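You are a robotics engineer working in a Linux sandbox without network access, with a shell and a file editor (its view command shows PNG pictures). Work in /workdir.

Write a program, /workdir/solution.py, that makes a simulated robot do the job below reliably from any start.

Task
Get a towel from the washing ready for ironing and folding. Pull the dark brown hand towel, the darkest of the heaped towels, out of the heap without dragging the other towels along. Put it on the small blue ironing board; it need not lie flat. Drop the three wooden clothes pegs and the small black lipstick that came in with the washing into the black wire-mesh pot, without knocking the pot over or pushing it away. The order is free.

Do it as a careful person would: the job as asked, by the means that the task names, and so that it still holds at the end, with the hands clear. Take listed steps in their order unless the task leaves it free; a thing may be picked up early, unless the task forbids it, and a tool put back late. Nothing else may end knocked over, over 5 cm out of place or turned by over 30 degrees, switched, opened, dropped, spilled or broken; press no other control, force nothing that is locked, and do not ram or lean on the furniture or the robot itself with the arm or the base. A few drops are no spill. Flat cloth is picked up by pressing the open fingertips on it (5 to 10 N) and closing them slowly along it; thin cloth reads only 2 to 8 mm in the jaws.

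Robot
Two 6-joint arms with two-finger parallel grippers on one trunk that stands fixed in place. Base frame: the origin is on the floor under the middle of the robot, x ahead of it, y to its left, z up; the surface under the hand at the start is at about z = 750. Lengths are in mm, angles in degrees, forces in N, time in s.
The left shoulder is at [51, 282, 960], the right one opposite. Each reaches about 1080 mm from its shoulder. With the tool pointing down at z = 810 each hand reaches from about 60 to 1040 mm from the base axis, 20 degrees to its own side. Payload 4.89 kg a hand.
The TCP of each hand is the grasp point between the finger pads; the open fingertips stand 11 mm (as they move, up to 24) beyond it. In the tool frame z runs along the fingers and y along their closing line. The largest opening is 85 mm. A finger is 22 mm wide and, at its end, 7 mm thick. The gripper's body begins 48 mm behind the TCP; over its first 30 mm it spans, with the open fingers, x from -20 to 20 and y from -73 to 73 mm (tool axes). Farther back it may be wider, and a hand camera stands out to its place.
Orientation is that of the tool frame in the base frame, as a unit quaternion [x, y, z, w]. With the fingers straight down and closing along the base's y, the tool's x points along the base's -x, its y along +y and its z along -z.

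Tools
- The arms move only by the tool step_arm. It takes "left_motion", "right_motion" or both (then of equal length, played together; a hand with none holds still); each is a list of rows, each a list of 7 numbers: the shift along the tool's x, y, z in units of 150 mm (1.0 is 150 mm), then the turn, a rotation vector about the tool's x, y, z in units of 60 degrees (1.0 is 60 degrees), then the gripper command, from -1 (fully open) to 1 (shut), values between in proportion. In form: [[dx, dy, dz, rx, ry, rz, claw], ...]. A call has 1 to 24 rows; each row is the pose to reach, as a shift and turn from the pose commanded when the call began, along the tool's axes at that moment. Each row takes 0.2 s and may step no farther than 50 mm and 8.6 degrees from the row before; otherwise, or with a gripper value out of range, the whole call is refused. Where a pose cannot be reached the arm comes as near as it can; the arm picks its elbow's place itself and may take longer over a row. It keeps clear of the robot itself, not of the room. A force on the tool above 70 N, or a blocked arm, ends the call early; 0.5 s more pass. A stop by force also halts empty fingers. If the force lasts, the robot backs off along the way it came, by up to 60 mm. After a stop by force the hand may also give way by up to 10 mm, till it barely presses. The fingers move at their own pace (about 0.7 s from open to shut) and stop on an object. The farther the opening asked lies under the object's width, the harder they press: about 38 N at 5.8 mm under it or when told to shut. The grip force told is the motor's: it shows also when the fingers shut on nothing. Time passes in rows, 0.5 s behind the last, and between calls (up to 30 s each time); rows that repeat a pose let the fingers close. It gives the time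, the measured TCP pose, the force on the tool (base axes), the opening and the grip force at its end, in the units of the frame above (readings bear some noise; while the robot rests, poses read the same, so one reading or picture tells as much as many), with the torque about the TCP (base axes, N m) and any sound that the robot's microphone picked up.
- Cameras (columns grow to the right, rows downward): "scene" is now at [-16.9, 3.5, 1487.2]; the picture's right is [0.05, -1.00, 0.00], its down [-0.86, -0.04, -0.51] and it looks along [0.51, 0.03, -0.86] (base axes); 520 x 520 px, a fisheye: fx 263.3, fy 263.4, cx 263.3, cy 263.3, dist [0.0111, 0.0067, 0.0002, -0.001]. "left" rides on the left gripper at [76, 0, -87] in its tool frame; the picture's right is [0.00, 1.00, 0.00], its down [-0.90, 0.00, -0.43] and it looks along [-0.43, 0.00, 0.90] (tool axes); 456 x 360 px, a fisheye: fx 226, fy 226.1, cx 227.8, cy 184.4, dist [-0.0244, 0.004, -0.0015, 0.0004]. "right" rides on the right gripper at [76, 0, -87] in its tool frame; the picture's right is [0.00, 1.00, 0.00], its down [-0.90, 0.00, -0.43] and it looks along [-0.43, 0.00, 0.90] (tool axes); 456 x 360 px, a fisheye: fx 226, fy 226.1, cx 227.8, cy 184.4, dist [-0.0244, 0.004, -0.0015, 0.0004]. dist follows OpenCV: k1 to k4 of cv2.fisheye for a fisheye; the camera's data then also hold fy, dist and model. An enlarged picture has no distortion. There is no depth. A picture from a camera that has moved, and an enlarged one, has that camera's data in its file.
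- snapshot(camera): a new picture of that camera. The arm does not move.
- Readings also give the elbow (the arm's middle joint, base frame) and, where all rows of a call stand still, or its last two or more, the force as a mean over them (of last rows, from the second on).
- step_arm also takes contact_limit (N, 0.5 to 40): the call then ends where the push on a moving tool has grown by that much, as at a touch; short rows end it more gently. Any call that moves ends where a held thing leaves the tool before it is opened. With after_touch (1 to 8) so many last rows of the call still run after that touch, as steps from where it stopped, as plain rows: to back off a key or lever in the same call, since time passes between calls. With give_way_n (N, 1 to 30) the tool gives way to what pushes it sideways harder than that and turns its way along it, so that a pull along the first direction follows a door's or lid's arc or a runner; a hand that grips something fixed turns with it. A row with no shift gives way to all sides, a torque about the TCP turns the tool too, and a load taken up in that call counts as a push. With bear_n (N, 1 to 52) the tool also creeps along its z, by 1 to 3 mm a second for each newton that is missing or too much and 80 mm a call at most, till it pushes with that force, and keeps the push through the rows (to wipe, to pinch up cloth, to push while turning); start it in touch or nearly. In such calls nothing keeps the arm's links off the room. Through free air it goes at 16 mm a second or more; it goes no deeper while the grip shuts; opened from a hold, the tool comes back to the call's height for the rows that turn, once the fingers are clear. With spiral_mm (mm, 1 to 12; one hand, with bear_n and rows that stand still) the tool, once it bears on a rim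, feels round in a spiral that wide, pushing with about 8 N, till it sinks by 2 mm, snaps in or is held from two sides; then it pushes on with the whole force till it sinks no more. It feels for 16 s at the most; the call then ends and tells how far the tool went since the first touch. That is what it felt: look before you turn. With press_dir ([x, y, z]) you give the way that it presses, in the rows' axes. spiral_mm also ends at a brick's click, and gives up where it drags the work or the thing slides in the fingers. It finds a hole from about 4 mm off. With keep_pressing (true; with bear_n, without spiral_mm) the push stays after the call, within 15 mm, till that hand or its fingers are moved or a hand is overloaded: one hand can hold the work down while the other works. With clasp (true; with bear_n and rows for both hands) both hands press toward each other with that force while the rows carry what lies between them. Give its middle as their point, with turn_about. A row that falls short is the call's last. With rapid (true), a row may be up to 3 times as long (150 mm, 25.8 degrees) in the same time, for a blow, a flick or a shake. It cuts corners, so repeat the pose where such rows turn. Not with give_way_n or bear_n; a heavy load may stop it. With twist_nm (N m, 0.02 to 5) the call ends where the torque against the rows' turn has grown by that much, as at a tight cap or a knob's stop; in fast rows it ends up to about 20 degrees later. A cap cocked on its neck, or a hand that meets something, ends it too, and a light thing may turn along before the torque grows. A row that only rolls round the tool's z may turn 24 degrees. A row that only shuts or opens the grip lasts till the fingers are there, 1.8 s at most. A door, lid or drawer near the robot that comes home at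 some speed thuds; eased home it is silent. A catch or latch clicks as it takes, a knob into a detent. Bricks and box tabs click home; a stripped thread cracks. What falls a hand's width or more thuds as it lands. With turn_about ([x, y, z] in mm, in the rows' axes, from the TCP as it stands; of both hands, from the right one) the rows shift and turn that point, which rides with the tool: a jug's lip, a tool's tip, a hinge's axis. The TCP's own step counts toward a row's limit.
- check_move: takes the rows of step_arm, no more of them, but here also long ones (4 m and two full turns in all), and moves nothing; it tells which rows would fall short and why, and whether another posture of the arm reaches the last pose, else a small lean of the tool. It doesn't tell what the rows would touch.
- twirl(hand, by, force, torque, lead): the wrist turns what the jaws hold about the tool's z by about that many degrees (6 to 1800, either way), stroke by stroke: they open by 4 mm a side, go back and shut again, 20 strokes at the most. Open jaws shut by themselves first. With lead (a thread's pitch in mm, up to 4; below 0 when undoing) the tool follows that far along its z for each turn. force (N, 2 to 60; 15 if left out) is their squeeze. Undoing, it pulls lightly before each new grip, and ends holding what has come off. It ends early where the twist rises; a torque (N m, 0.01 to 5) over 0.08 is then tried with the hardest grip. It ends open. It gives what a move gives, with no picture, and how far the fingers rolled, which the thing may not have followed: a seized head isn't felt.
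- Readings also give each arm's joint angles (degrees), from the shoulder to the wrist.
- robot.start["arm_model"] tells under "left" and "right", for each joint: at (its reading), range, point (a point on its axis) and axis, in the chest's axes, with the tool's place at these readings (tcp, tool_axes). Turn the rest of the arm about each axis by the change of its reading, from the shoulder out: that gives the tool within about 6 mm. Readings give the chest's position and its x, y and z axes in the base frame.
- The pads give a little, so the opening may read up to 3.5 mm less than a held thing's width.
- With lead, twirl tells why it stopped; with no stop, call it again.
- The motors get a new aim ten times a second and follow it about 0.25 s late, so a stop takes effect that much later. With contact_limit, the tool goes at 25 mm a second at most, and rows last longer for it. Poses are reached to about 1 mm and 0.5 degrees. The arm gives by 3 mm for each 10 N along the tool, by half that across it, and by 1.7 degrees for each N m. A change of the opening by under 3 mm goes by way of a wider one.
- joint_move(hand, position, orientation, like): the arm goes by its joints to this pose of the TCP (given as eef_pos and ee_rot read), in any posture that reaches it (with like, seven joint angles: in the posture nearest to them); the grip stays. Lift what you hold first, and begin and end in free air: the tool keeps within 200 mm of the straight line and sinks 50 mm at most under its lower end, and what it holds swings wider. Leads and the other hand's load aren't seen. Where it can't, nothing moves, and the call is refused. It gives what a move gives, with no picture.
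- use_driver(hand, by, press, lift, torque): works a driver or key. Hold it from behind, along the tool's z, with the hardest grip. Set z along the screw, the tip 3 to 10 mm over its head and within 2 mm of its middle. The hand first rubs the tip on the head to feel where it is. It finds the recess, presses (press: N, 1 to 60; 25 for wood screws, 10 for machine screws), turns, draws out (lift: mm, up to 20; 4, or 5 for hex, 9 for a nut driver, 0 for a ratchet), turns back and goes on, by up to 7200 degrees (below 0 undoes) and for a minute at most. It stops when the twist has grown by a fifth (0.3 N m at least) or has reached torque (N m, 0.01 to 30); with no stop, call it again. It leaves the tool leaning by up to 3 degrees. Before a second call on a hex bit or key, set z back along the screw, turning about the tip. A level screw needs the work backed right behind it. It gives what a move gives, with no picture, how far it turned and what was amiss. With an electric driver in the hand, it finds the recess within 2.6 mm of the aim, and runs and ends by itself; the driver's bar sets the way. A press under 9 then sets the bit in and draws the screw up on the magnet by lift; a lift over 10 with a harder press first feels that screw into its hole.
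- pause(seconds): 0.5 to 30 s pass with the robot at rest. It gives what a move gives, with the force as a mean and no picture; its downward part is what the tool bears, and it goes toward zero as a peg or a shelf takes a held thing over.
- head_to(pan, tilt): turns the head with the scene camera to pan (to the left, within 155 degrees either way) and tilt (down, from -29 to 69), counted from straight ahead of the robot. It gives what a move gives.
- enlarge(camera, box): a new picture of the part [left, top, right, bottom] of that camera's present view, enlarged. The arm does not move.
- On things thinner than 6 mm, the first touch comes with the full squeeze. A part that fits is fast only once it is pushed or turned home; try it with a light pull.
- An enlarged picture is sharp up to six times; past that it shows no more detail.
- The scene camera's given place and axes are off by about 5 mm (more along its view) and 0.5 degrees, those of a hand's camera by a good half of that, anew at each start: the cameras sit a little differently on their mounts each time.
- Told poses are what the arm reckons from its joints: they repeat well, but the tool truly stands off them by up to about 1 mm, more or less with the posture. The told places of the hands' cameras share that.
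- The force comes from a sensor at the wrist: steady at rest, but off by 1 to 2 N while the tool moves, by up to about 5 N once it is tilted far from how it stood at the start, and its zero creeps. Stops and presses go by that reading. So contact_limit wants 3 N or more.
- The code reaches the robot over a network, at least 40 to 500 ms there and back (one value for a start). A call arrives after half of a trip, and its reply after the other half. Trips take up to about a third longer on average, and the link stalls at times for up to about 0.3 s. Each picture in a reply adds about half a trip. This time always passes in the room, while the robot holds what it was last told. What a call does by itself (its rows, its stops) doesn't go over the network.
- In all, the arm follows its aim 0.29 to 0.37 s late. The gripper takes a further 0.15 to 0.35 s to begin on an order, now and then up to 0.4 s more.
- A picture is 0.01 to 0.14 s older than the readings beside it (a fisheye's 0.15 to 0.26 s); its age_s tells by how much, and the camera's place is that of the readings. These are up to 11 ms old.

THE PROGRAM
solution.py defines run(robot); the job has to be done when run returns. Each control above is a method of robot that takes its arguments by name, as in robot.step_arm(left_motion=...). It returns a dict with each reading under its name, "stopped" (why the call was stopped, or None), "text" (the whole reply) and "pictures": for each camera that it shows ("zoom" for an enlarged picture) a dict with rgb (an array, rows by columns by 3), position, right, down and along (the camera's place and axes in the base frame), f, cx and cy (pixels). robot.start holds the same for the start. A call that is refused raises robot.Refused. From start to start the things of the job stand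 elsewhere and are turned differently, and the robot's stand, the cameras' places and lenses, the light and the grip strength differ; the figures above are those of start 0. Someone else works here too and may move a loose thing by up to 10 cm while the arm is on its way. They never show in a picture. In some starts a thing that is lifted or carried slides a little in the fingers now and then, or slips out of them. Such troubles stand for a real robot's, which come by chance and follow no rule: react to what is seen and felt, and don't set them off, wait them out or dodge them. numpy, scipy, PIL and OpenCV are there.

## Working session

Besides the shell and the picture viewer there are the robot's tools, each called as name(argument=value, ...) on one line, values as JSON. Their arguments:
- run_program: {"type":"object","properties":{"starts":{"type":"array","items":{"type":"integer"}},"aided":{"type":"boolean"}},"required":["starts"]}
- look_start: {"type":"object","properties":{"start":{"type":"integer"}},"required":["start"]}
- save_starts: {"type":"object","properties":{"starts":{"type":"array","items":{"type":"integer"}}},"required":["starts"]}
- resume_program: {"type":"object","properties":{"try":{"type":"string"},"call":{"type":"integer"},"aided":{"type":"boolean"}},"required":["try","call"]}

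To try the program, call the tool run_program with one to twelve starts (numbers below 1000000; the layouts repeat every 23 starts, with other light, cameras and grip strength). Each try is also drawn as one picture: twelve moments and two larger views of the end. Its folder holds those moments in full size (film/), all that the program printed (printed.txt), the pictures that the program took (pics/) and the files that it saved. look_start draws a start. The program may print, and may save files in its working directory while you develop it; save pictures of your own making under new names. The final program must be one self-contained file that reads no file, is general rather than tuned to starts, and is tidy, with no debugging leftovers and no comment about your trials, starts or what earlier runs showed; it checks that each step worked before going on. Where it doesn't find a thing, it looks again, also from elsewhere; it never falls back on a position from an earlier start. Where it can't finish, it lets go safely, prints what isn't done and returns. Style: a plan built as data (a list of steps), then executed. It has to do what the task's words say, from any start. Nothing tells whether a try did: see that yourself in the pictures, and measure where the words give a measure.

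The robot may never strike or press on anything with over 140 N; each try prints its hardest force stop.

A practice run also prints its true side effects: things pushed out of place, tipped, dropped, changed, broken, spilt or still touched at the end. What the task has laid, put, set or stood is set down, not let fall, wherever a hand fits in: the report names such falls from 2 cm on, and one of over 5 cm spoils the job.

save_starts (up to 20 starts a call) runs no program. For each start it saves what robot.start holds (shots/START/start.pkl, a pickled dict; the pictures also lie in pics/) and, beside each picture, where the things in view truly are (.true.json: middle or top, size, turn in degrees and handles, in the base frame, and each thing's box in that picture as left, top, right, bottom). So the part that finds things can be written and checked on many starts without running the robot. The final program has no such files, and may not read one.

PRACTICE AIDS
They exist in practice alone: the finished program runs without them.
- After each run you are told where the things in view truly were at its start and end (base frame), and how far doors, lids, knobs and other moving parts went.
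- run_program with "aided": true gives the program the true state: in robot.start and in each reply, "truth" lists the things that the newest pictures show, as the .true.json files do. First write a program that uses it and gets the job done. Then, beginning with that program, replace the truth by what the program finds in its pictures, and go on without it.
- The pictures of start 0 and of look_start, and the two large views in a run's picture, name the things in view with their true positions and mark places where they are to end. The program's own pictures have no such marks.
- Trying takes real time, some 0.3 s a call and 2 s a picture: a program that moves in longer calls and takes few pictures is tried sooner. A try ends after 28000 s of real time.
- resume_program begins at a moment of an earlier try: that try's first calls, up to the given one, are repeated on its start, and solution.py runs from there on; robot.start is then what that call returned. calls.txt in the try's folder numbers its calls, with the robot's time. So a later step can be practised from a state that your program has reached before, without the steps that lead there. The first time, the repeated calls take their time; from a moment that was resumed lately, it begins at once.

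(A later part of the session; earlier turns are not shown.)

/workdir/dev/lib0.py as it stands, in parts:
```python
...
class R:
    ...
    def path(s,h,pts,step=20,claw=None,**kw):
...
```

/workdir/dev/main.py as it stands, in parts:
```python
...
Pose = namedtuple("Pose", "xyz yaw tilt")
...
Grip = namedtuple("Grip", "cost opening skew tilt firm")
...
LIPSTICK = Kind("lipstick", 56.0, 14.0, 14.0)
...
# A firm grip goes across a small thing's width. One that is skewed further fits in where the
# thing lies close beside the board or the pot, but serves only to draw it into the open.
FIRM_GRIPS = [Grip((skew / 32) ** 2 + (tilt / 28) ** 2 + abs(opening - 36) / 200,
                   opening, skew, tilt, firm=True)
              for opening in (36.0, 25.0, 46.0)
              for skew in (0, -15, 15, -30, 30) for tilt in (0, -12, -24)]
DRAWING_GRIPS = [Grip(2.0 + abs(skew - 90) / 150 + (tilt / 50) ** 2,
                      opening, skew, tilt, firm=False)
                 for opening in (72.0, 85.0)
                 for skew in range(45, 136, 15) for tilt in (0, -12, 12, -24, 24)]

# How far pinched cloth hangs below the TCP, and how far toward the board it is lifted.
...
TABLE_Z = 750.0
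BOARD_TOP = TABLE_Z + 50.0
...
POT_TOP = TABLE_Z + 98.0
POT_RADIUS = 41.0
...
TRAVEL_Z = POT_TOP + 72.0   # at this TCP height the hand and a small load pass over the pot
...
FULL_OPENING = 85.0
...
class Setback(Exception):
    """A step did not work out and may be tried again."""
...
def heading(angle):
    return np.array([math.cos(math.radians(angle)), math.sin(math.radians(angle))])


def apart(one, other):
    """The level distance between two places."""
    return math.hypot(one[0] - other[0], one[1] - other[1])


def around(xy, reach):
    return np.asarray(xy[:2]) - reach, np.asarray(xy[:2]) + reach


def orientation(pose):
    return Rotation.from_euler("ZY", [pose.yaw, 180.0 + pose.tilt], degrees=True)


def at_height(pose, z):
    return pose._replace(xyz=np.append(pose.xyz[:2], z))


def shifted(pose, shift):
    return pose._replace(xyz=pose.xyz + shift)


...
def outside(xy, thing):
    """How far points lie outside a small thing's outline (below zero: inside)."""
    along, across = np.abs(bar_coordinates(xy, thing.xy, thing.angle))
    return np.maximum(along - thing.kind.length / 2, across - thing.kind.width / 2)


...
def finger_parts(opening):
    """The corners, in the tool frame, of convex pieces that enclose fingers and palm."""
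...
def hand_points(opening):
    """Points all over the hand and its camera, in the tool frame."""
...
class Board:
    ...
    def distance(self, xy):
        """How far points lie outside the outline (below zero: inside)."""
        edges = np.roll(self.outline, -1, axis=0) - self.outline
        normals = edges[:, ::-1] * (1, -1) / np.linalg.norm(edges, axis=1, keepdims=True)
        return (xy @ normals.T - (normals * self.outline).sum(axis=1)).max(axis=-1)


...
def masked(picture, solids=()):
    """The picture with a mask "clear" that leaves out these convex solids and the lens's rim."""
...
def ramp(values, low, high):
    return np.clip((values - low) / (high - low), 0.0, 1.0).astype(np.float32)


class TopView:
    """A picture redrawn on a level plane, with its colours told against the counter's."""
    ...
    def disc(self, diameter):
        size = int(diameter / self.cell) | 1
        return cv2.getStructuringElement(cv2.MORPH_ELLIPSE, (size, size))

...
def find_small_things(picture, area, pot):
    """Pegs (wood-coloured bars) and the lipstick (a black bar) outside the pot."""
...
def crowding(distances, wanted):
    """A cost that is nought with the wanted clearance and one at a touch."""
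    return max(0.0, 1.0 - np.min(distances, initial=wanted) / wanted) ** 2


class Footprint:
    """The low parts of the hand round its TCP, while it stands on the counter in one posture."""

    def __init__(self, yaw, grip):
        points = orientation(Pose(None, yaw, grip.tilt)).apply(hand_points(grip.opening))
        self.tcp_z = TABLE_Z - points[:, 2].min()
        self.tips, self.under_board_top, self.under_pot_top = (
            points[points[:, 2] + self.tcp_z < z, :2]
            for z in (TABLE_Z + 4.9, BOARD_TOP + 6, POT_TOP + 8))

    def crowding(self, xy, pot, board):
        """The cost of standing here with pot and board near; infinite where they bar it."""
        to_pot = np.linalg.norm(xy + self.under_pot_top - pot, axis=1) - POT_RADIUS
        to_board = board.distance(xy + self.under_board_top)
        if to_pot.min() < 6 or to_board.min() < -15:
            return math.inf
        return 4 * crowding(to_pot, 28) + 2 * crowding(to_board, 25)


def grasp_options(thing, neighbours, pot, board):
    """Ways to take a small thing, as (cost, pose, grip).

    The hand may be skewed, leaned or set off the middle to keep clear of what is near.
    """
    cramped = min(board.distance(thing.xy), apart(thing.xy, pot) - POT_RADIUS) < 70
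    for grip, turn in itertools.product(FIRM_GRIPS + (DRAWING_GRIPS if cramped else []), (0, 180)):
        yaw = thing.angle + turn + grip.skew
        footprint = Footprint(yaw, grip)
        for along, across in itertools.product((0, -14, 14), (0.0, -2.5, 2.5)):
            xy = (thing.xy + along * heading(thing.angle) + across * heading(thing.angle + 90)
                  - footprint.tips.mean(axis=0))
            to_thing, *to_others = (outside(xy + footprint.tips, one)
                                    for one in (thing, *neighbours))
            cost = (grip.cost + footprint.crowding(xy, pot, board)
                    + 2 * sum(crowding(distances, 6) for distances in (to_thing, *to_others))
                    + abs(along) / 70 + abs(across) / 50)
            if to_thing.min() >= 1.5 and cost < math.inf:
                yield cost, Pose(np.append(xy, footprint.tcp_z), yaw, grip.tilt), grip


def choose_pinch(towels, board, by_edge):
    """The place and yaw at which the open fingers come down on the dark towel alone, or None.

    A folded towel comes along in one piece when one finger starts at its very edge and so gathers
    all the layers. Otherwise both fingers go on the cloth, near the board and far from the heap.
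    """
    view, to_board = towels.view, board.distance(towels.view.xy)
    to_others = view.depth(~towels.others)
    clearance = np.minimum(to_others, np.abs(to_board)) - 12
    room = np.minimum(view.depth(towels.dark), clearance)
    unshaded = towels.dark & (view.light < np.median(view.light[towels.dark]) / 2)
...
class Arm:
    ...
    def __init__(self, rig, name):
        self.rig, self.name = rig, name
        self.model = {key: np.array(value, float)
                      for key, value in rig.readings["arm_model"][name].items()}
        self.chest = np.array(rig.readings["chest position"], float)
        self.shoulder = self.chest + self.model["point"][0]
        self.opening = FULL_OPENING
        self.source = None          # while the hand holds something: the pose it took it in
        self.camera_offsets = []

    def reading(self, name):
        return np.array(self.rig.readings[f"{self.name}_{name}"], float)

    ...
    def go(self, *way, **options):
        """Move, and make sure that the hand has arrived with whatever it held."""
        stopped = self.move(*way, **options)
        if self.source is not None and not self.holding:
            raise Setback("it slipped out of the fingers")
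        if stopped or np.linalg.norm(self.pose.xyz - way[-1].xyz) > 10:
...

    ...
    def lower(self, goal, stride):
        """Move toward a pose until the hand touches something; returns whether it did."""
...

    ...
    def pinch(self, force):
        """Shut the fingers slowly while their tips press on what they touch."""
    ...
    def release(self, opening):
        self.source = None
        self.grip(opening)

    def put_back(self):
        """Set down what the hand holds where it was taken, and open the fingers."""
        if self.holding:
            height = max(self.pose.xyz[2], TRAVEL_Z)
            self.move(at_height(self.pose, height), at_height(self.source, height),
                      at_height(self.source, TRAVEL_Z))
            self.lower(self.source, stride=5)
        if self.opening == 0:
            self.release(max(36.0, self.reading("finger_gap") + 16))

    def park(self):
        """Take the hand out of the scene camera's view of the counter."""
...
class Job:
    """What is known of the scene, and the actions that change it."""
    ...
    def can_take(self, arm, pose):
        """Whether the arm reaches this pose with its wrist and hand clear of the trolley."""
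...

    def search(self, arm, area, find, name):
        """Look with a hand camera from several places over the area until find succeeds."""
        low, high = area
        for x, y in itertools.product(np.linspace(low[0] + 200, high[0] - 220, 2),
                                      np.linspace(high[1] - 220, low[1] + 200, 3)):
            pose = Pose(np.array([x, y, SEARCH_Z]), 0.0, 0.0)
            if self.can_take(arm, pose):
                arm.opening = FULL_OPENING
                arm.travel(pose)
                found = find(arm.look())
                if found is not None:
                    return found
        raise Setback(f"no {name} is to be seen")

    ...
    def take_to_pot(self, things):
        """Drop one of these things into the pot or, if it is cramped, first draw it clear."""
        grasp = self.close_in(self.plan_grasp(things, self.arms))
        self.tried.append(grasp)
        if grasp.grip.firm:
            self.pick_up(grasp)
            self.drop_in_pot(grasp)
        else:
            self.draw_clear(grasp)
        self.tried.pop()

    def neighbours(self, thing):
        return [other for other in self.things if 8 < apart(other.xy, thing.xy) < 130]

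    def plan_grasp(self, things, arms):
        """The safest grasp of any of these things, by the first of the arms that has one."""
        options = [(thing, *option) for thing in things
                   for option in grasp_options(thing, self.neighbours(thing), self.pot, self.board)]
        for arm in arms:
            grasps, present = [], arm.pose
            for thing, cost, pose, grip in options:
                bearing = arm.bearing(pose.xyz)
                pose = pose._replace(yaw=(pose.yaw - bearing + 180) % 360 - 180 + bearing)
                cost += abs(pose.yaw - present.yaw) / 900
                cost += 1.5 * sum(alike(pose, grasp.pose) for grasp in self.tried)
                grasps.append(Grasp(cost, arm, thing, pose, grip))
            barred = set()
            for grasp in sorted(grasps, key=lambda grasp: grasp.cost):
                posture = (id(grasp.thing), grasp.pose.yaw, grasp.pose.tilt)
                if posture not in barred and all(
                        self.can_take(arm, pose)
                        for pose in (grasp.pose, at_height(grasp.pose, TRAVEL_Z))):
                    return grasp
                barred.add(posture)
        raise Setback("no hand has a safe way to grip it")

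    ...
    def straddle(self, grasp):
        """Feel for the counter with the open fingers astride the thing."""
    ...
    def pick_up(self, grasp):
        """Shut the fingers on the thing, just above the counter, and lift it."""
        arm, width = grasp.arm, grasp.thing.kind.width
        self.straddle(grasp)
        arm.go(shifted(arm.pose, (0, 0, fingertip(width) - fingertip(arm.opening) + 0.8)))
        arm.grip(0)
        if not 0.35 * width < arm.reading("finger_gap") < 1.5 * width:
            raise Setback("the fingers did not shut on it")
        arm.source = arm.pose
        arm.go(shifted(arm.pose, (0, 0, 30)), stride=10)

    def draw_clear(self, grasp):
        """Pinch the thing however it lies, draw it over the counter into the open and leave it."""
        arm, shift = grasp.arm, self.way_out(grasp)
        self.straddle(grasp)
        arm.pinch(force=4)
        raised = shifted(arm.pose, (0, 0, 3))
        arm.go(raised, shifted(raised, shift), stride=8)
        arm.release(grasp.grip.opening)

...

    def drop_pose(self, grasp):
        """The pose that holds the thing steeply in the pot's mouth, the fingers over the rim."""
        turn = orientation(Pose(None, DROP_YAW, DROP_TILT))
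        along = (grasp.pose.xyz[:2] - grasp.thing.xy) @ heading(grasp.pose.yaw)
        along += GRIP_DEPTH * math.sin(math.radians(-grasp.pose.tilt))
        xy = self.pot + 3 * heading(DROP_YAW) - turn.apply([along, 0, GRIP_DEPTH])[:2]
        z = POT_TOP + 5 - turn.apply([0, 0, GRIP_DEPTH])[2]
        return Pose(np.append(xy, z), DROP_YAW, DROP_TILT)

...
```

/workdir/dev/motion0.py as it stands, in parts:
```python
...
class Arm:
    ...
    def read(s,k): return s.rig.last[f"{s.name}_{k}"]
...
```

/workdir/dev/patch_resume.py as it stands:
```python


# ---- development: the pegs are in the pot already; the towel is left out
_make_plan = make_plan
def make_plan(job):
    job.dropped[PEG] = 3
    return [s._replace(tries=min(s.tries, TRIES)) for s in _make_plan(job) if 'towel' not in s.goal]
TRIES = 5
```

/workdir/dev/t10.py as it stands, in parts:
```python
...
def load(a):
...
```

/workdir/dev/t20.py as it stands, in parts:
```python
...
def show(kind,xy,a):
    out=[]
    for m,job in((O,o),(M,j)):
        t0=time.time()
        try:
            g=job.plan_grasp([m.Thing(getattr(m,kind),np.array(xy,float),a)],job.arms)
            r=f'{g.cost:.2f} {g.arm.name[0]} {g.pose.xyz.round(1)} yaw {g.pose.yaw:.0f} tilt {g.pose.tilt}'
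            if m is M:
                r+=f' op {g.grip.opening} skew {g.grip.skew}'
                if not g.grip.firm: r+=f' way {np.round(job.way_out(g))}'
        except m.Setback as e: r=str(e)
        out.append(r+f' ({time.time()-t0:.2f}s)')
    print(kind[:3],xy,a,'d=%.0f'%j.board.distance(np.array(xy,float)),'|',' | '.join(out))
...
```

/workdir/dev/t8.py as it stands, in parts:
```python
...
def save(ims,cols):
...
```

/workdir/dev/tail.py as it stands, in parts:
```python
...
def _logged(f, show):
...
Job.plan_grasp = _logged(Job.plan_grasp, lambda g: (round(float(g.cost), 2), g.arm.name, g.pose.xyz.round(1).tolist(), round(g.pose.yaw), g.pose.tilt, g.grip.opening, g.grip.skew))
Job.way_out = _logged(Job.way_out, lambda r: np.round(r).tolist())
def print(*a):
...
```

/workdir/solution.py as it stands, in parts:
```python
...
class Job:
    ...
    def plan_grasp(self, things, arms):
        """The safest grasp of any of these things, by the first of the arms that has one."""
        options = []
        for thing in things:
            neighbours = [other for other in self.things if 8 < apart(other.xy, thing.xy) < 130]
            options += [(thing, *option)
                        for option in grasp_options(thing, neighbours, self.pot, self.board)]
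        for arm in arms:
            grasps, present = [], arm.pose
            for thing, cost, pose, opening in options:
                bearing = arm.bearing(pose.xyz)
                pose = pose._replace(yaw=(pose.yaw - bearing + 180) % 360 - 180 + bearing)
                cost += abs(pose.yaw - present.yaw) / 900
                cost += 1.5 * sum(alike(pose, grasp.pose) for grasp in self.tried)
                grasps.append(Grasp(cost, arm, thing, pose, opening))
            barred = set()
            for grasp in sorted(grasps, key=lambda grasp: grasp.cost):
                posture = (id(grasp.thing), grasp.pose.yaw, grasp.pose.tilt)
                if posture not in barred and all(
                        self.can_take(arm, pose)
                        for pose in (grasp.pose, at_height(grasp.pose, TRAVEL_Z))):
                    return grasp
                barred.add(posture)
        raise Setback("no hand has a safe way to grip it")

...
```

View /workdir/v/s217b.png

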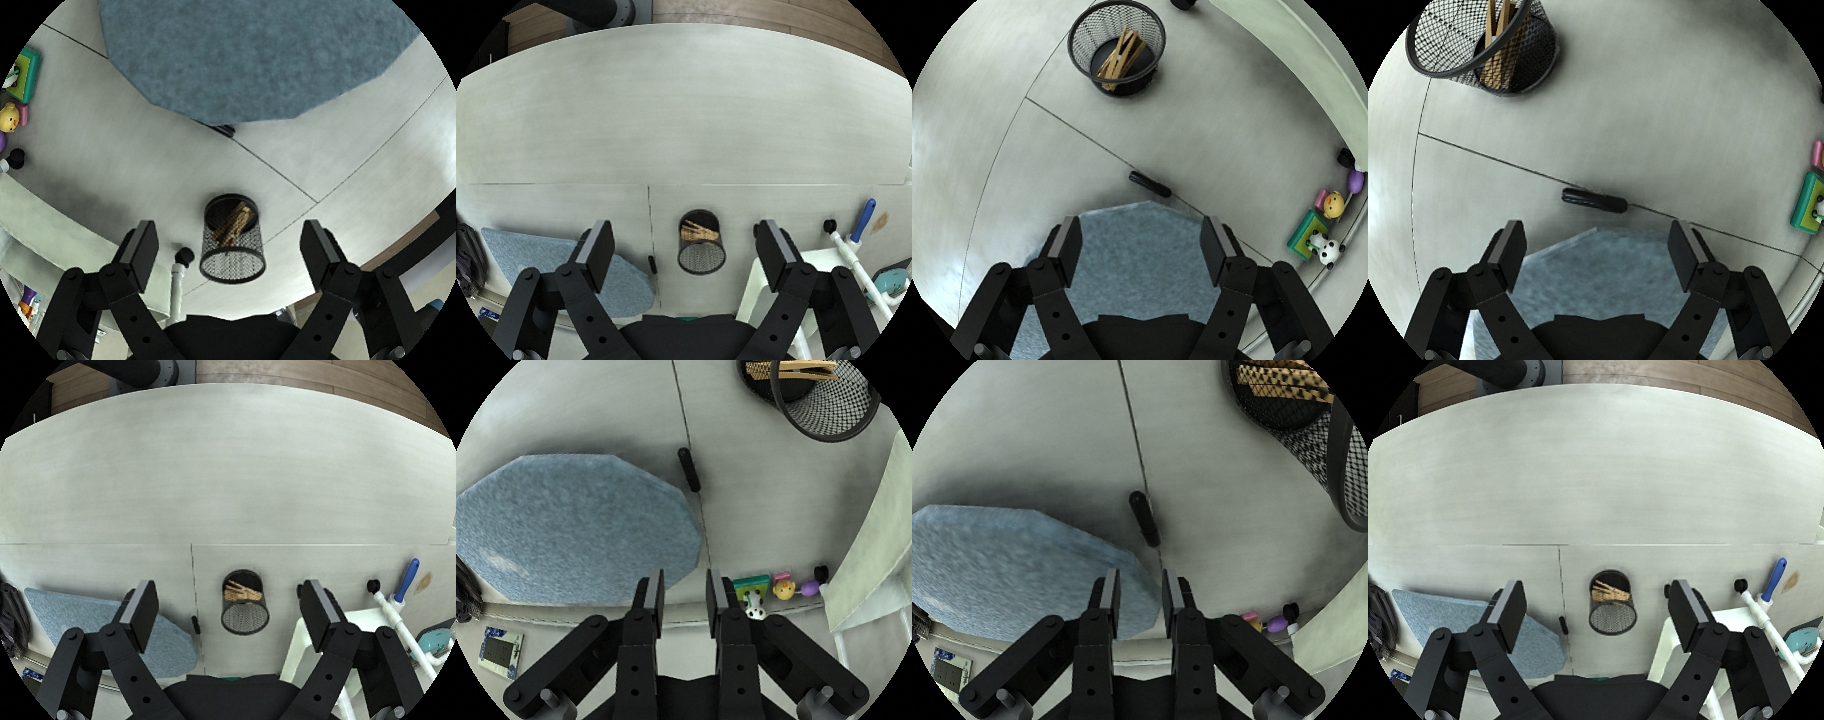

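```bash
cd /workdir && python3 - <<'E'
s=open('dev/main.py').read()
def rep(a,b):
    global s
    assert s.count(a)==1,(s.count(a),a)
    s=s.replace(a,b)
rep('but serves only to draw it into the open.','but serves only to move it into the open.')
s=s.replace('''DRAWING_GRIPS = [Grip(2.0 + abs(skew - 90) / 150 + (tilt / 50) ** 2,
                      opening, skew, tilt, firm=False)
                 for opening in (72.0, 85.0)
                 for skew in range(45, 136, 15) for tilt in (0, -12, 12, -24, 24)]
''','''SKEWED_GRIPS = [Grip(2.0 + abs(skew - 90) / 60 + (tilt / 50) ** 2, opening, skew, tilt, firm=False)
                for opening in (72.0, 85.0)
                for skew in range(45, 136, 15) for tilt in (0, -12, 12, -24, 24)]
''')
a=s.index('class Footprint:');b=s.index('def choose_pinch(')
s=s[:a]+'''def grasp_options(thing, neighbours, pot, board):
    """Ways to take a small thing, as (cost, pose, grip).

    The hand may be skewed, leaned or set off the middle to keep clear of what is near.
    """
    cramped = min(board.distance(thing.xy), apart(thing.xy, pot) - POT_RADIUS) < 70
    for grip, turn in itertools.product(FIRM_GRIPS + (SKEWED_GRIPS if cramped else []), (0, 180)):
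        pose = Pose(np.zeros(3), thing.angle + turn + grip.skew, grip.tilt)
        if board.distance(thing.xy - 35 * heading(pose.yaw)) < 5:
            continue    # the board would hide the thing from the hand camera
        points = orientation(pose).apply(hand_points(grip.opening))
        tcp_z = TABLE_Z - points[:, 2].min()
        tips, under_board_top, under_pot_top = (
            points[tcp_z + points[:, 2] < z, :2]
            for z in (TABLE_Z + 4.9, BOARD_TOP + 6, POT_TOP + 8))
        for along, across in itertools.product((0, -14, 14), (0.0, -2.5, 2.5)):
            xy = (thing.xy + along * heading(thing.angle) + across * heading(thing.angle + 90)
                  - tips.mean(axis=0))
            to_thing = outside(xy + tips, thing)
            to_pot = np.linalg.norm(xy + under_pot_top - pot, axis=1) - POT_RADIUS
            to_board = board.distance(xy + under_board_top)
            if to_pot.min() < 6 or to_thing.min() < 1.5 or to_board.min() < -15:
                continue
            cost = (4 * crowding(to_pot, 28) + 2 * crowding(to_board, 25)
                    + 2 * crowding(to_thing, 6)
                    + 2 * sum(crowding(outside(xy + tips, other), 6) for other in neighbours)
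                    + grip.cost + abs(along) / 70 + abs(across) / 50)
            yield cost, pose._replace(xyz=np.append(xy, tcp_z)), grip


'''+s[b:]
a=s.index('    def draw_clear(');b=s.index('    def drop_pose(')
s=s[:a]+'''    def set_clear(self, grasp, lying):
        """Pinch the thing however it lies, and set it down in the open."""
        arm, place = grasp.arm, self.open_place(grasp, lying)
        self.straddle(grasp)
        arm.pinch(force=4)
        arm.source = arm.pose._replace(xyz=np.append(place, arm.pose.xyz[2]))
        arm.go(shifted(arm.pose, (0, 0, 30)), stride=10)
        arm.put_back()

    def open_place(self, grasp, lying):
        """A place near by, in front of the board, with space for the hand all round it."""
        def worth(xy):
            space = min(130, apart(xy, self.pot) - POT_RADIUS - 25,
                        *(apart(xy, thing.xy) + 30 for thing in lying))
            return space - apart(xy, grasp.thing.xy) / 20

        places = itertools.product(np.linspace(self.room.front_x + 150, self.board.low[0] - 120, 4),
                                   np.linspace(self.board.low[1], self.board.high[1], 12))
        for xy in sorted(places, key=worth, reverse=True):
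            if self.can_lift(grasp.arm, grasp.pose._replace(xyz=np.append(xy, grasp.pose.xyz[2]))):
                return xy
        raise Setback("there is no open place to set it down")

'''+s[b:]
rep('''        """Drop one of these things into the pot or, if it is cramped, first draw it clear."""
''','''        """Drop one of these things into the pot or, if it lies cramped, first set it clear."""
        lying = self.things
''')
rep('self.draw_clear(grasp)','self.set_clear(grasp, lying)')
rep('''
    def neighbours(self, thing):
        return [other for other in self.things if 8 < apart(other.xy, thing.xy) < 130]
''','')
rep('''        options = [(thing, *option) for thing in things
                   for option in grasp_options(thing, self.neighbours(thing), self.pot, self.board)]
''','''        options = []
        for thing in things:
            neighbours = [other for other in self.things if 8 < apart(other.xy, thing.xy) < 130]
            options += [(thing, *option)
                        for option in grasp_options(thing, neighbours, self.pot, self.board)]
''')
rep('''                if posture not in barred and all(
                        self.can_take(arm, pose)
                        for pose in (grasp.pose, at_height(grasp.pose, TRAVEL_Z))):
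''','''                if posture not in barred and self.can_lift(arm, grasp.pose):
''')
rep('''    def search(self, arm''','''    def can_lift(self, arm, pose):
        return self.can_take(arm, pose) and self.can_take(arm, at_height(pose, TRAVEL_Z))

    def search(self, arm''')
rep('''        """Set down what the hand holds where it was taken, and open the fingers."""''','''        """Set down what the hand holds at its source, and open the fingers."""''')
rep('''                      at_height(self.source, TRAVEL_Z))
            self.lower(self.source, stride=5)
        if self.opening == 0:
            self.release(max(36.0, self.reading("finger_gap") + 16))
''','''                      at_height(self.source, TRAVEL_Z))
        if self.holding:
            self.lower(self.source, stride=5)
        if self.opening == 0:
            self.release(np.clip(self.reading("finger_gap") + 16, 36.0, FULL_OPENING))
''')
rep('# while the hand holds something: the pose it took it in','# while the hand holds something: the pose to put it back in')
rep('''        arm.go(shifted(arm.pose, (0, 0, 30)), stride=10)
        arm.put_back()''','''        arm.go(shifted(arm.pose, (0, 0, 30)), stride=10)
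        arm.put_back()''')
open('dev/main.py','w').write(s)
t=open('dev/tail.py').read().replace('Job.way_out = _logged(Job.way_out,','Job.open_place = _logged(Job.open_place,')
open('dev/tail.py','w').write(t)
E
sed -i 's/job.way_out(g)/job.open_place(g,[])/' dev/t20.py; awk 'length>100{print FILENAME": "FNR}' dev/main.py; python3 dev/t20.py | sed 's/np.float64//g' | cut -d'|' -f1,3 | head -21
cat dev/main.py dev/tail.py dev/patch_resume.py > solution.py
```

```text
LIP (755, 305) 7 d=15 | 5.24 l [755.6 305.4 763. ] yaw -68 tilt 12 op 85.0 skew 105 way [548. 214.] (0.17s)
LIP (500, 100) 7 d=170 | 0.01 l [500.  100.  773.1] yaw 7 tilt 0 op 36.0 skew 0 (0.08s)
PEG (620, -20) 90 d=48 | 1.39 l [620.  -20.  774.1] yaw 90 tilt 0 op 25.0 skew 0 (0.20s)
LIP (662, 0) 90 d=7 | 4.63 l [656.2   0.  767.6] yaw -0 tilt -12 op 72.0 skew 90 way [548.  -6.] (0.11s)
LIP (662, 0) 70 d=7 | 5.54 l [656.4   1.1 767.6] yaw -5 tilt -12 op 72.0 skew 105 way [548.  -6.] (0.10s)
LIP (662, 0) 45 d=7 | 3.80 l [645.7  -9.4 774.9] yaw 15 tilt -12 op 36.0 skew -30 (0.10s)
LIP (662, 0) 20 d=7 | 1.88 l [643.2  -2.9 774.9] yaw 5 tilt -12 op 36.0 skew -15 (0.09s)
LIP (650, 0) 90 d=19 | 2.93 l [644.2   0.  767.6] yaw -0 tilt -12 op 72.0 skew 90 way [548.  -6.] (0.13s)
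LIP (650, 0) 70 d=19 | 3.58 l [644.4   1.1 767.6] yaw -5 tilt -12 op 72.0 skew 105 way [548.  -6.] (0.12s)
LIP (650, 0) 45 d=19 | 2.19 l [633.7  -9.4 774.9] yaw 15 tilt -12 op 36.0 skew -30 (0.12s)
LIP (650, 0) 20 d=19 | 0.82 l [632.1  -5.2 774.9] yaw 5 tilt -12 op 36.0 skew -15 (0.11s)
LIP (635, 0) 90 d=34 | 2.10 l [631.7   0.  767.6] yaw 0 tilt -12 op 72.0 skew 90 way [548.  -6.] (0.16s)
LIP (635, 0) 70 d=34 | 2.43 l [629.4   1.1 767.6] yaw -5 tilt -12 op 72.0 skew 105 way [548.  -6.] (0.15s)
LIP (635, 0) 45 d=34 | 0.93 l [619.2 -10.5 774.9] yaw 30 tilt -12 op 36.0 skew -15 (0.14s)
LIP (635, 0) 20 d=34 | 0.41 l [617.3  -6.4 774.9] yaw 20 tilt -12 op 36.0 skew 0 (0.15s)
LIP ((597.0), (406.0)) 270 d=193 | 3.99 l [593.1 406.  768.8] yaw 0 tilt -24 op 72.0 skew 90 way [501. 258.] (0.17s)
LIP ((580.0), (406.0)) 270 d=205 | 2.33 l [578.1 406.  764.5] yaw -0 tilt -24 op 85.0 skew 90 way [501. 258.] (0.18s)
LIP ((622.0), (364.0)) 330 d=146 | 4.18 l [620.1 360.7 768.8] yaw 60 tilt -24 op 72.0 skew 90 way [501. 258.] (0.18s)
LIP ((613.0), (349.0)) 330 d=143 | 2.41 l [612.  347.3 764.5] yaw 60 tilt -24 op 85.0 skew 90 way [501. 258.] (0.18s)
LIP ((670.0), (364.0)) 390 d=110 | 7.51 l [659.  355.4 764.5] yaw 105 tilt -24 op 85.0 skew 75 way [548. 214.] (0.17s)
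LIP ((679.0), (349.0)) 390 d=94 | 2.46 l [680.9 345.7 768.8] yaw -60 tilt 24 op 72.0 skew 90 way [548. 214.] (0.17s)
```

resume_program(try="runs/015_start217", call=90)

```text
start 217: the program ran to its end; ended at 278 s after 70 calls; force stops 0; side effects: none; picture: runs/018_start217/film.png
truly, at the start (base frame, mm): dark brown hand towel middle [838.0, -451.0, 763.0], its own corners [[921.0, -584.0, 753.0], [636.0, -484.0, 754.0], [686.0, -534.0, 754.0], [899.0, -609.0, 759.0]], 27% lying open; table ironing board top [820.0, 10.0, 800.0], turned -90.0 degrees; clothes peg middle [418.0, 59.0, 755.0], turned 108.0 degrees; pen pot middle [646.0, 406.0, 799.0], turned 41.0 degrees; clothes peg middle [554.0, 68.0, 755.0], turned 38.0 degrees; clothes peg middle [567.0, -28.0, 755.0], turned 0.0 degrees; black lipstick middle [605.0, 261.0, 757.0], turned -106.0 degrees; cream trolley middle [838.0, 625.0, 1132.0], turned -90.0 degrees; slate grey hand towel middle [716.0, -523.0, 816.0], its own corners [[870.0, -479.0, 837.0], [518.0, -496.0, 735.0], [559.0, -637.0, 819.0], [889.0, -665.0, 753.0]], 26% lying open; trolley castor middle [657.0, 533.0, 778.0], turned to 0.0 degrees (shut 0.0, open 360.0); trolley wheel middle [652.0, 533.0, 765.0], turned to 0.0 degrees (shut 0.0, open 360.0); clothes peg jaw middle [554.0, 58.0, 755.0], turned to -0.0 degrees (shut 0.0, open 17.0); table ironing board middle [820.0, 60.0, 775.0], turned -90.0 degrees; dark mauve bath towel middle [743.0, -594.0, 792.0], its own corners [[925.0, -470.0, 778.0], [585.0, -736.0, 753.0], [528.0, -659.0, 808.0], [856.0, -391.0, 849.0]], 11% lying open; clothes peg jaw middle [561.0, -35.0, 755.0], turned to -0.0 degrees (shut 0.0, open 17.0)
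truly, at the end (base frame, mm): dark brown hand towel middle [838.0, -451.0, 763.0], its own corners [[921.0, -584.0, 753.0], [636.0, -484.0, 754.0], [686.0, -534.0, 754.0], [899.0, -609.0, 759.0]], 27% lying open; table ironing board top [820.0, 10.0, 800.0], turned -90.0 degrees; clothes peg middle [642.0, 404.0, 791.0], turned 100.0 degrees; pen pot middle [646.0, 406.0, 799.0], turned 41.0 degrees; clothes peg middle [640.0, 407.0, 780.0], turned -99.0 degrees; clothes peg middle [649.0, 406.0, 774.0], turned -91.0 degrees; black lipstick middle [755.0, 305.0, 757.0], turned 7.0 degrees; clear box lid middle [403.0, -788.0, 833.0], turned to -0.0 degrees (shut 0.0, open 100.0); black brush case middle [408.0, -710.0, 788.0], turned -90.0 degrees; grey make-up box middle [408.0, -774.0, 786.0], turned -90.0 degrees; clothes peg jaw middle [650.0, 400.0, 788.0], turned to -0.0 degrees (shut 0.0, open 17.0); clothes peg jaw middle [637.0, 415.0, 777.0], turned to -0.0 degrees (shut 0.0, open 17.0); slate grey hand towel middle [716.0, -523.0, 816.0], its own corners [[870.0, -479.0, 837.0], [518.0, -496.0, 735.0], [559.0, -637.0, 819.0], [889.0, -665.0, 753.0]], 26% lying open; clear storage box middle [405.0, -788.0, 790.0], turned -90.0 degrees
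truly, parts that move: trolley castor turns from 0 (shut) to 360 (open) degrees: 0 at the start, 0 to 0 on the way, 0 at the end; trolley wheel turns from 0 (shut) to 360 (open) degrees: 0 at the start, 0 to 0 on the way, 0 at the end; clothes peg jaw turns from 0 (shut) to 17 (open) degrees: -0 at the start, -0 to -0 on the way, -0 at the end; clothes peg jaw turns from 0 (shut) to 17 (open) degrees: -0 at the start, -0 to -0 on the way, -0 at the end; clear box lid turns from 0 (shut) to 100 (open) degrees: -0 at the start, -0 to -0 on the way, -0 at the end; clothes peg jaw turns from 0 (shut) to 17 (open) degrees: -0 at the start, -0 to -0 on the way, -0 at the end; clothes peg jaw turns from 0 (shut) to 17 (open) degrees: -0 at the start, -0 to -0 on the way, -0 at the end; trolley castor turns from 0 (shut) to 360 (open) degrees: 0 at the start, 0 to 0 on the way, 0 at the end
Setback in the step to drop lipstick 1 of 1 into the pot: it is not where it was seen.
Setback in the step to drop lipstick 1 of 1 into the pot: the fingers did not come down on the counter beside it.
Setback in the step to drop lipstick 1 of 1 into the pot: the fingers did not come down on the counter beside it.
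Setback in the step to drop lipstick 1 of 1 into the pot: the fingers did not come down on the counter beside it.
Setback in the step to drop lipstick 1 of 1 into the pot: it is not where it was seen.
Not done: drop lipstick 1 of 1 into the pot.
calls 70 sim 278.4 real 214
```

```bash
cd /workdir && cp dev/main_014.py solution.py && grep -v "find_towels\|find_board\|find_pot\|scene" runs/018_start217/log.txt | cut -c1-130 | sed -E 's/ t [0-9.]+//; s/ J \[[^]]*\]//' | sed -n 5,75p
```

```text
    find_small_things [('lip', [750.0, 298.0], 7), ('lip', [655.0, 531.0], 47)]
    plan_grasp (5.52, 'left', [750.8, 298.8, 763.0], -68, 12, 85.0, 105)
#10 l 6s [751.5, 298.4, 920.7] F [-0.5, 0.0, 0.4] gap 85.2 
#11 pic6 left 
    find_small_things [('lip', [755.0, 303.0], 2)]
    plan_grasp (5.02, 'left', [742.7, 302.3, 767.6], -58, 12, 72.0, 120)
#12 l 3s [742.3, 302.3, 835.5] F [-1.1, 0.1, 0.3] gap 72.0 
#13 pic7 left 
    find_small_things []
Setback in the step to drop lipstick 1 of 1 into the pot: it is not where it was seen.
#14 l 5s [480.5, 359.6, 1179.7] F [0.3, 0.1, -0.2] gap 72.0 
    find_small_things [('lip', [750.0, 299.0], 7), ('lip', [655.0, 531.0], 47)]
#17 l 3s [454.9, 377.1, 1029.7] F [-0.1, -0.3, 0.3] gap 85.2 
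#18 pic10 left 
    find_small_things [('lip', [753.0, 304.0], 4)]
    plan_grasp (5.16, 'left', [734.8, 303.5, 776.5], -11, -24, 25.0, -15)
#19 l 4s [734.7, 303.0, 921.0] F [1.2, 0.0, -0.9] gap 25.6 
#20 pic11 left 
    find_small_things [('lip', [759.0, 303.0], 4)]
    plan_grasp (5.1, 'left', [740.6, 303.0, 776.5], -11, -24, 25.0, -15)
#21 l 3s [740.8, 303.9, 834.7] F [1.0, 0.1, -0.6] gap 25.6 
#22 pic12 left 
    find_small_things [('lip', [757.0, 305.0], 5)]
    plan_grasp (5.04, 'left', [738.8, 304.2, 776.5], -10, -24, 25.0, -15)
#23 l 2s [738.6, 303.7, 834.7] F [1.3, -0.3, -0.8] gap 25.6 
#24 l 3s [738.2, 303.5, 819.6] F [1.1, 0.4, 0.1] gap 25.6 stopped in row 6 (left hand): t
Setback in the step to drop lipstick 1 of 1 into the pot: the fingers did not come down on the counter beside it.
#25 l 6s [480.9, 361.1, 1181.1] F [0.3, -0.2, -0.5] gap 25.6 
    find_small_things [('lip', [750.0, 298.0], 7), ('lip', [655.0, 531.0], 47)]
#28 l 4s [456.0, 377.1, 1029.5] F [0.1, -0.1, 0.2] gap 85.2 
#29 pic15 left 
    find_small_things [('lip', [753.0, 304.0], 4)]
    plan_grasp (6.26, 'left', [754.0, 304.1, 763.0], -71, 12, 85.0, 105)
#30 l 5s [753.7, 305.0, 919.1] F [-1.0, 0.0, 0.3] gap 85.2 
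#31 pic16 left 
    find_small_things [('lip', [758.0, 305.0], 4)]
    plan_grasp (5.96, 'left', [758.8, 305.8, 763.0], -71, 12, 85.0, 105)
#32 l 3s [758.3, 306.4, 835.5] F [-0.4, -0.5, 0.3] gap 85.2 
#33 pic17 left 
    find_small_things [('lip', [758.0, 306.0], 5)]
    plan_grasp (5.8, 'left', [758.8, 306.4, 763.0], -70, 12, 85.0, 105)
    open_place [540.0, 209.0]
#34 l 3s [759.5, 306.3, 834.9] F [-0.6, -0.5, 0.3] gap 85.2 
#35 l 5s [758.6, 306.1, 781.0] F [-0.6, 0.0, 0.5] gap 85.2 
#36 l 2s [758.9, 306.6, 779.1] F [-1.0, 0.4, 0.5] gap 85.2 stopped in row 3 (left hand): t
Setback in the step to drop lipstick 1 of 1 into the pot: the fingers did not come down on the counter beside it.
#37 l 6s [479.8, 359.8, 1180.4] F [-0.2, -0.2, -0.5] gap 85.2 
    find_small_things [('lip', [750.0, 299.0], 7), ('lip', [656.0, 530.0], 43)]
#40 l 3s [455.5, 377.9, 1030.8] F [0.0, -0.5, 0.0] gap 85.2 
#41 pic20 left 
    find_small_things []
#42 l 4s [455.8, 107.1, 1030.2] F [0.0, 0.6, 0.3] gap 85.2 
#43 pic21 left 
    find_small_things []
#44 l 4s [456.7, -161.9, 1029.6] F [-0.1, 0.4, -0.1] gap 85.2 
#45 pic22 left 
    find_small_things [('lip', [744.0, 296.0], 24)]
    plan_grasp (7.88, 'left', [731.6, 291.0, 763.0], -51, 12, 85.0, 105)
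#46 l 5s [732.0, 290.9, 919.5] F [-0.7, -0.4, 0.5] gap 85.2 
#47 pic23 left 
    find_small_things [('lip', [757.0, 304.0], 2)]
    plan_grasp (7.04, 'left', [738.7, 304.4, 776.5], -13, -24, 25.0, -15)
#48 l 6s [738.8, 303.8, 834.7] F [0.9, 0.3, -0.5] gap 25.2 
#49 pic24 left 
    find_small_things [('lip', [755.0, 304.0], 4)]
    plan_grasp (6.56, 'left', [735.9, 304.2, 776.5], -11, -24, 25.0, -15)
#50 l 3s [736.0, 303.9, 834.8] F [1.4, 0.1, -0.9] gap 25.2 
#51 l 3s [735.8, 304.3, 817.9] F [1.1, 0.4, 0.4] gap 25.2 stopped in row 6 (left hand): t
Setback in the step to drop lipstick 1 of 1 into the pot: the fingers did not come down on the counter beside it.
#52 l 6s [479.3, 360.9, 1180.2] F [-0.3, -0.1, -0.3] gap 25.2 
    find_small_things [('lip', [750.0, 298.0], 7), ('lip', [656.0, 530.0], 43)]
```

```bash
cd /workdir && cat > dev/t21.py <<'E'
import sys, pickle; sys.path.insert(0,'dev')
from main import *
import main as M
from PIL import Image
def rebuild(d):
    st=d['state']; h=d['cam']; pic=masked(d['pic'])
    if h in('left','right'):
        rot=Rotation.from_quat(st[h+'_ee_rot']); tcp=np.array(st[h+'_eef_pos'])
        pic=masked(pic,[tcp+rot.apply(p) for p in finger_parts(st[h+'_finger_gap'])])
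    return pic
def dbg(pic,xy,kind=LIPSTICK):
    view=TopView(pic,TABLE_Z+6,around(xy,190),1.5,blur=0.8)
    shade=cv2.morphologyEx(view.light,cv2.MORPH_BLACKHAT,view.disc(45))
    black=ramp(shade,0.45,0.85)*(view.warmth<0.35)
    c=slice(127-50,127+50)
    a=np.clip(np.exp(view.light[c,c])*200,0,255); b=black[c,c]*255
    return np.kron(np.vstack([a[::-1,::-1],b[::-1,::-1]]),np.ones((3,3))).astype('uint8')
if __name__=='__main__':
    D=pickle.load(open(sys.argv[1],'rb')); xy=np.array(eval(sys.argv[2]),float)
    ims=[]
    for i in map(int,sys.argv[3:]):
        pic=rebuild(D[i]); ims.append(dbg(pic,xy))
        print(i,[(t.kind.name[:3],t.xy.round().tolist(),round(t.angle)) for t in find_small_things(pic,around(xy,190),None)])
    Image.fromarray(np.hstack(ims)).save('v/t21.png')
E
python3 dev/t21.py runs/018_start217/data.pkl "(755,305)" 6 7 15 20 21 22
```

```text
6 [('lip', [760.0, 305.0], 3)]
7 []
15 [('lip', [753.0, 305.0], 4)]
20 [('lip', [754.0, 305.0], 5)]
21 [('lip', [624.0, 380.0], -46)]
22 [('lip', [744.0, 298.0], 24)]
```

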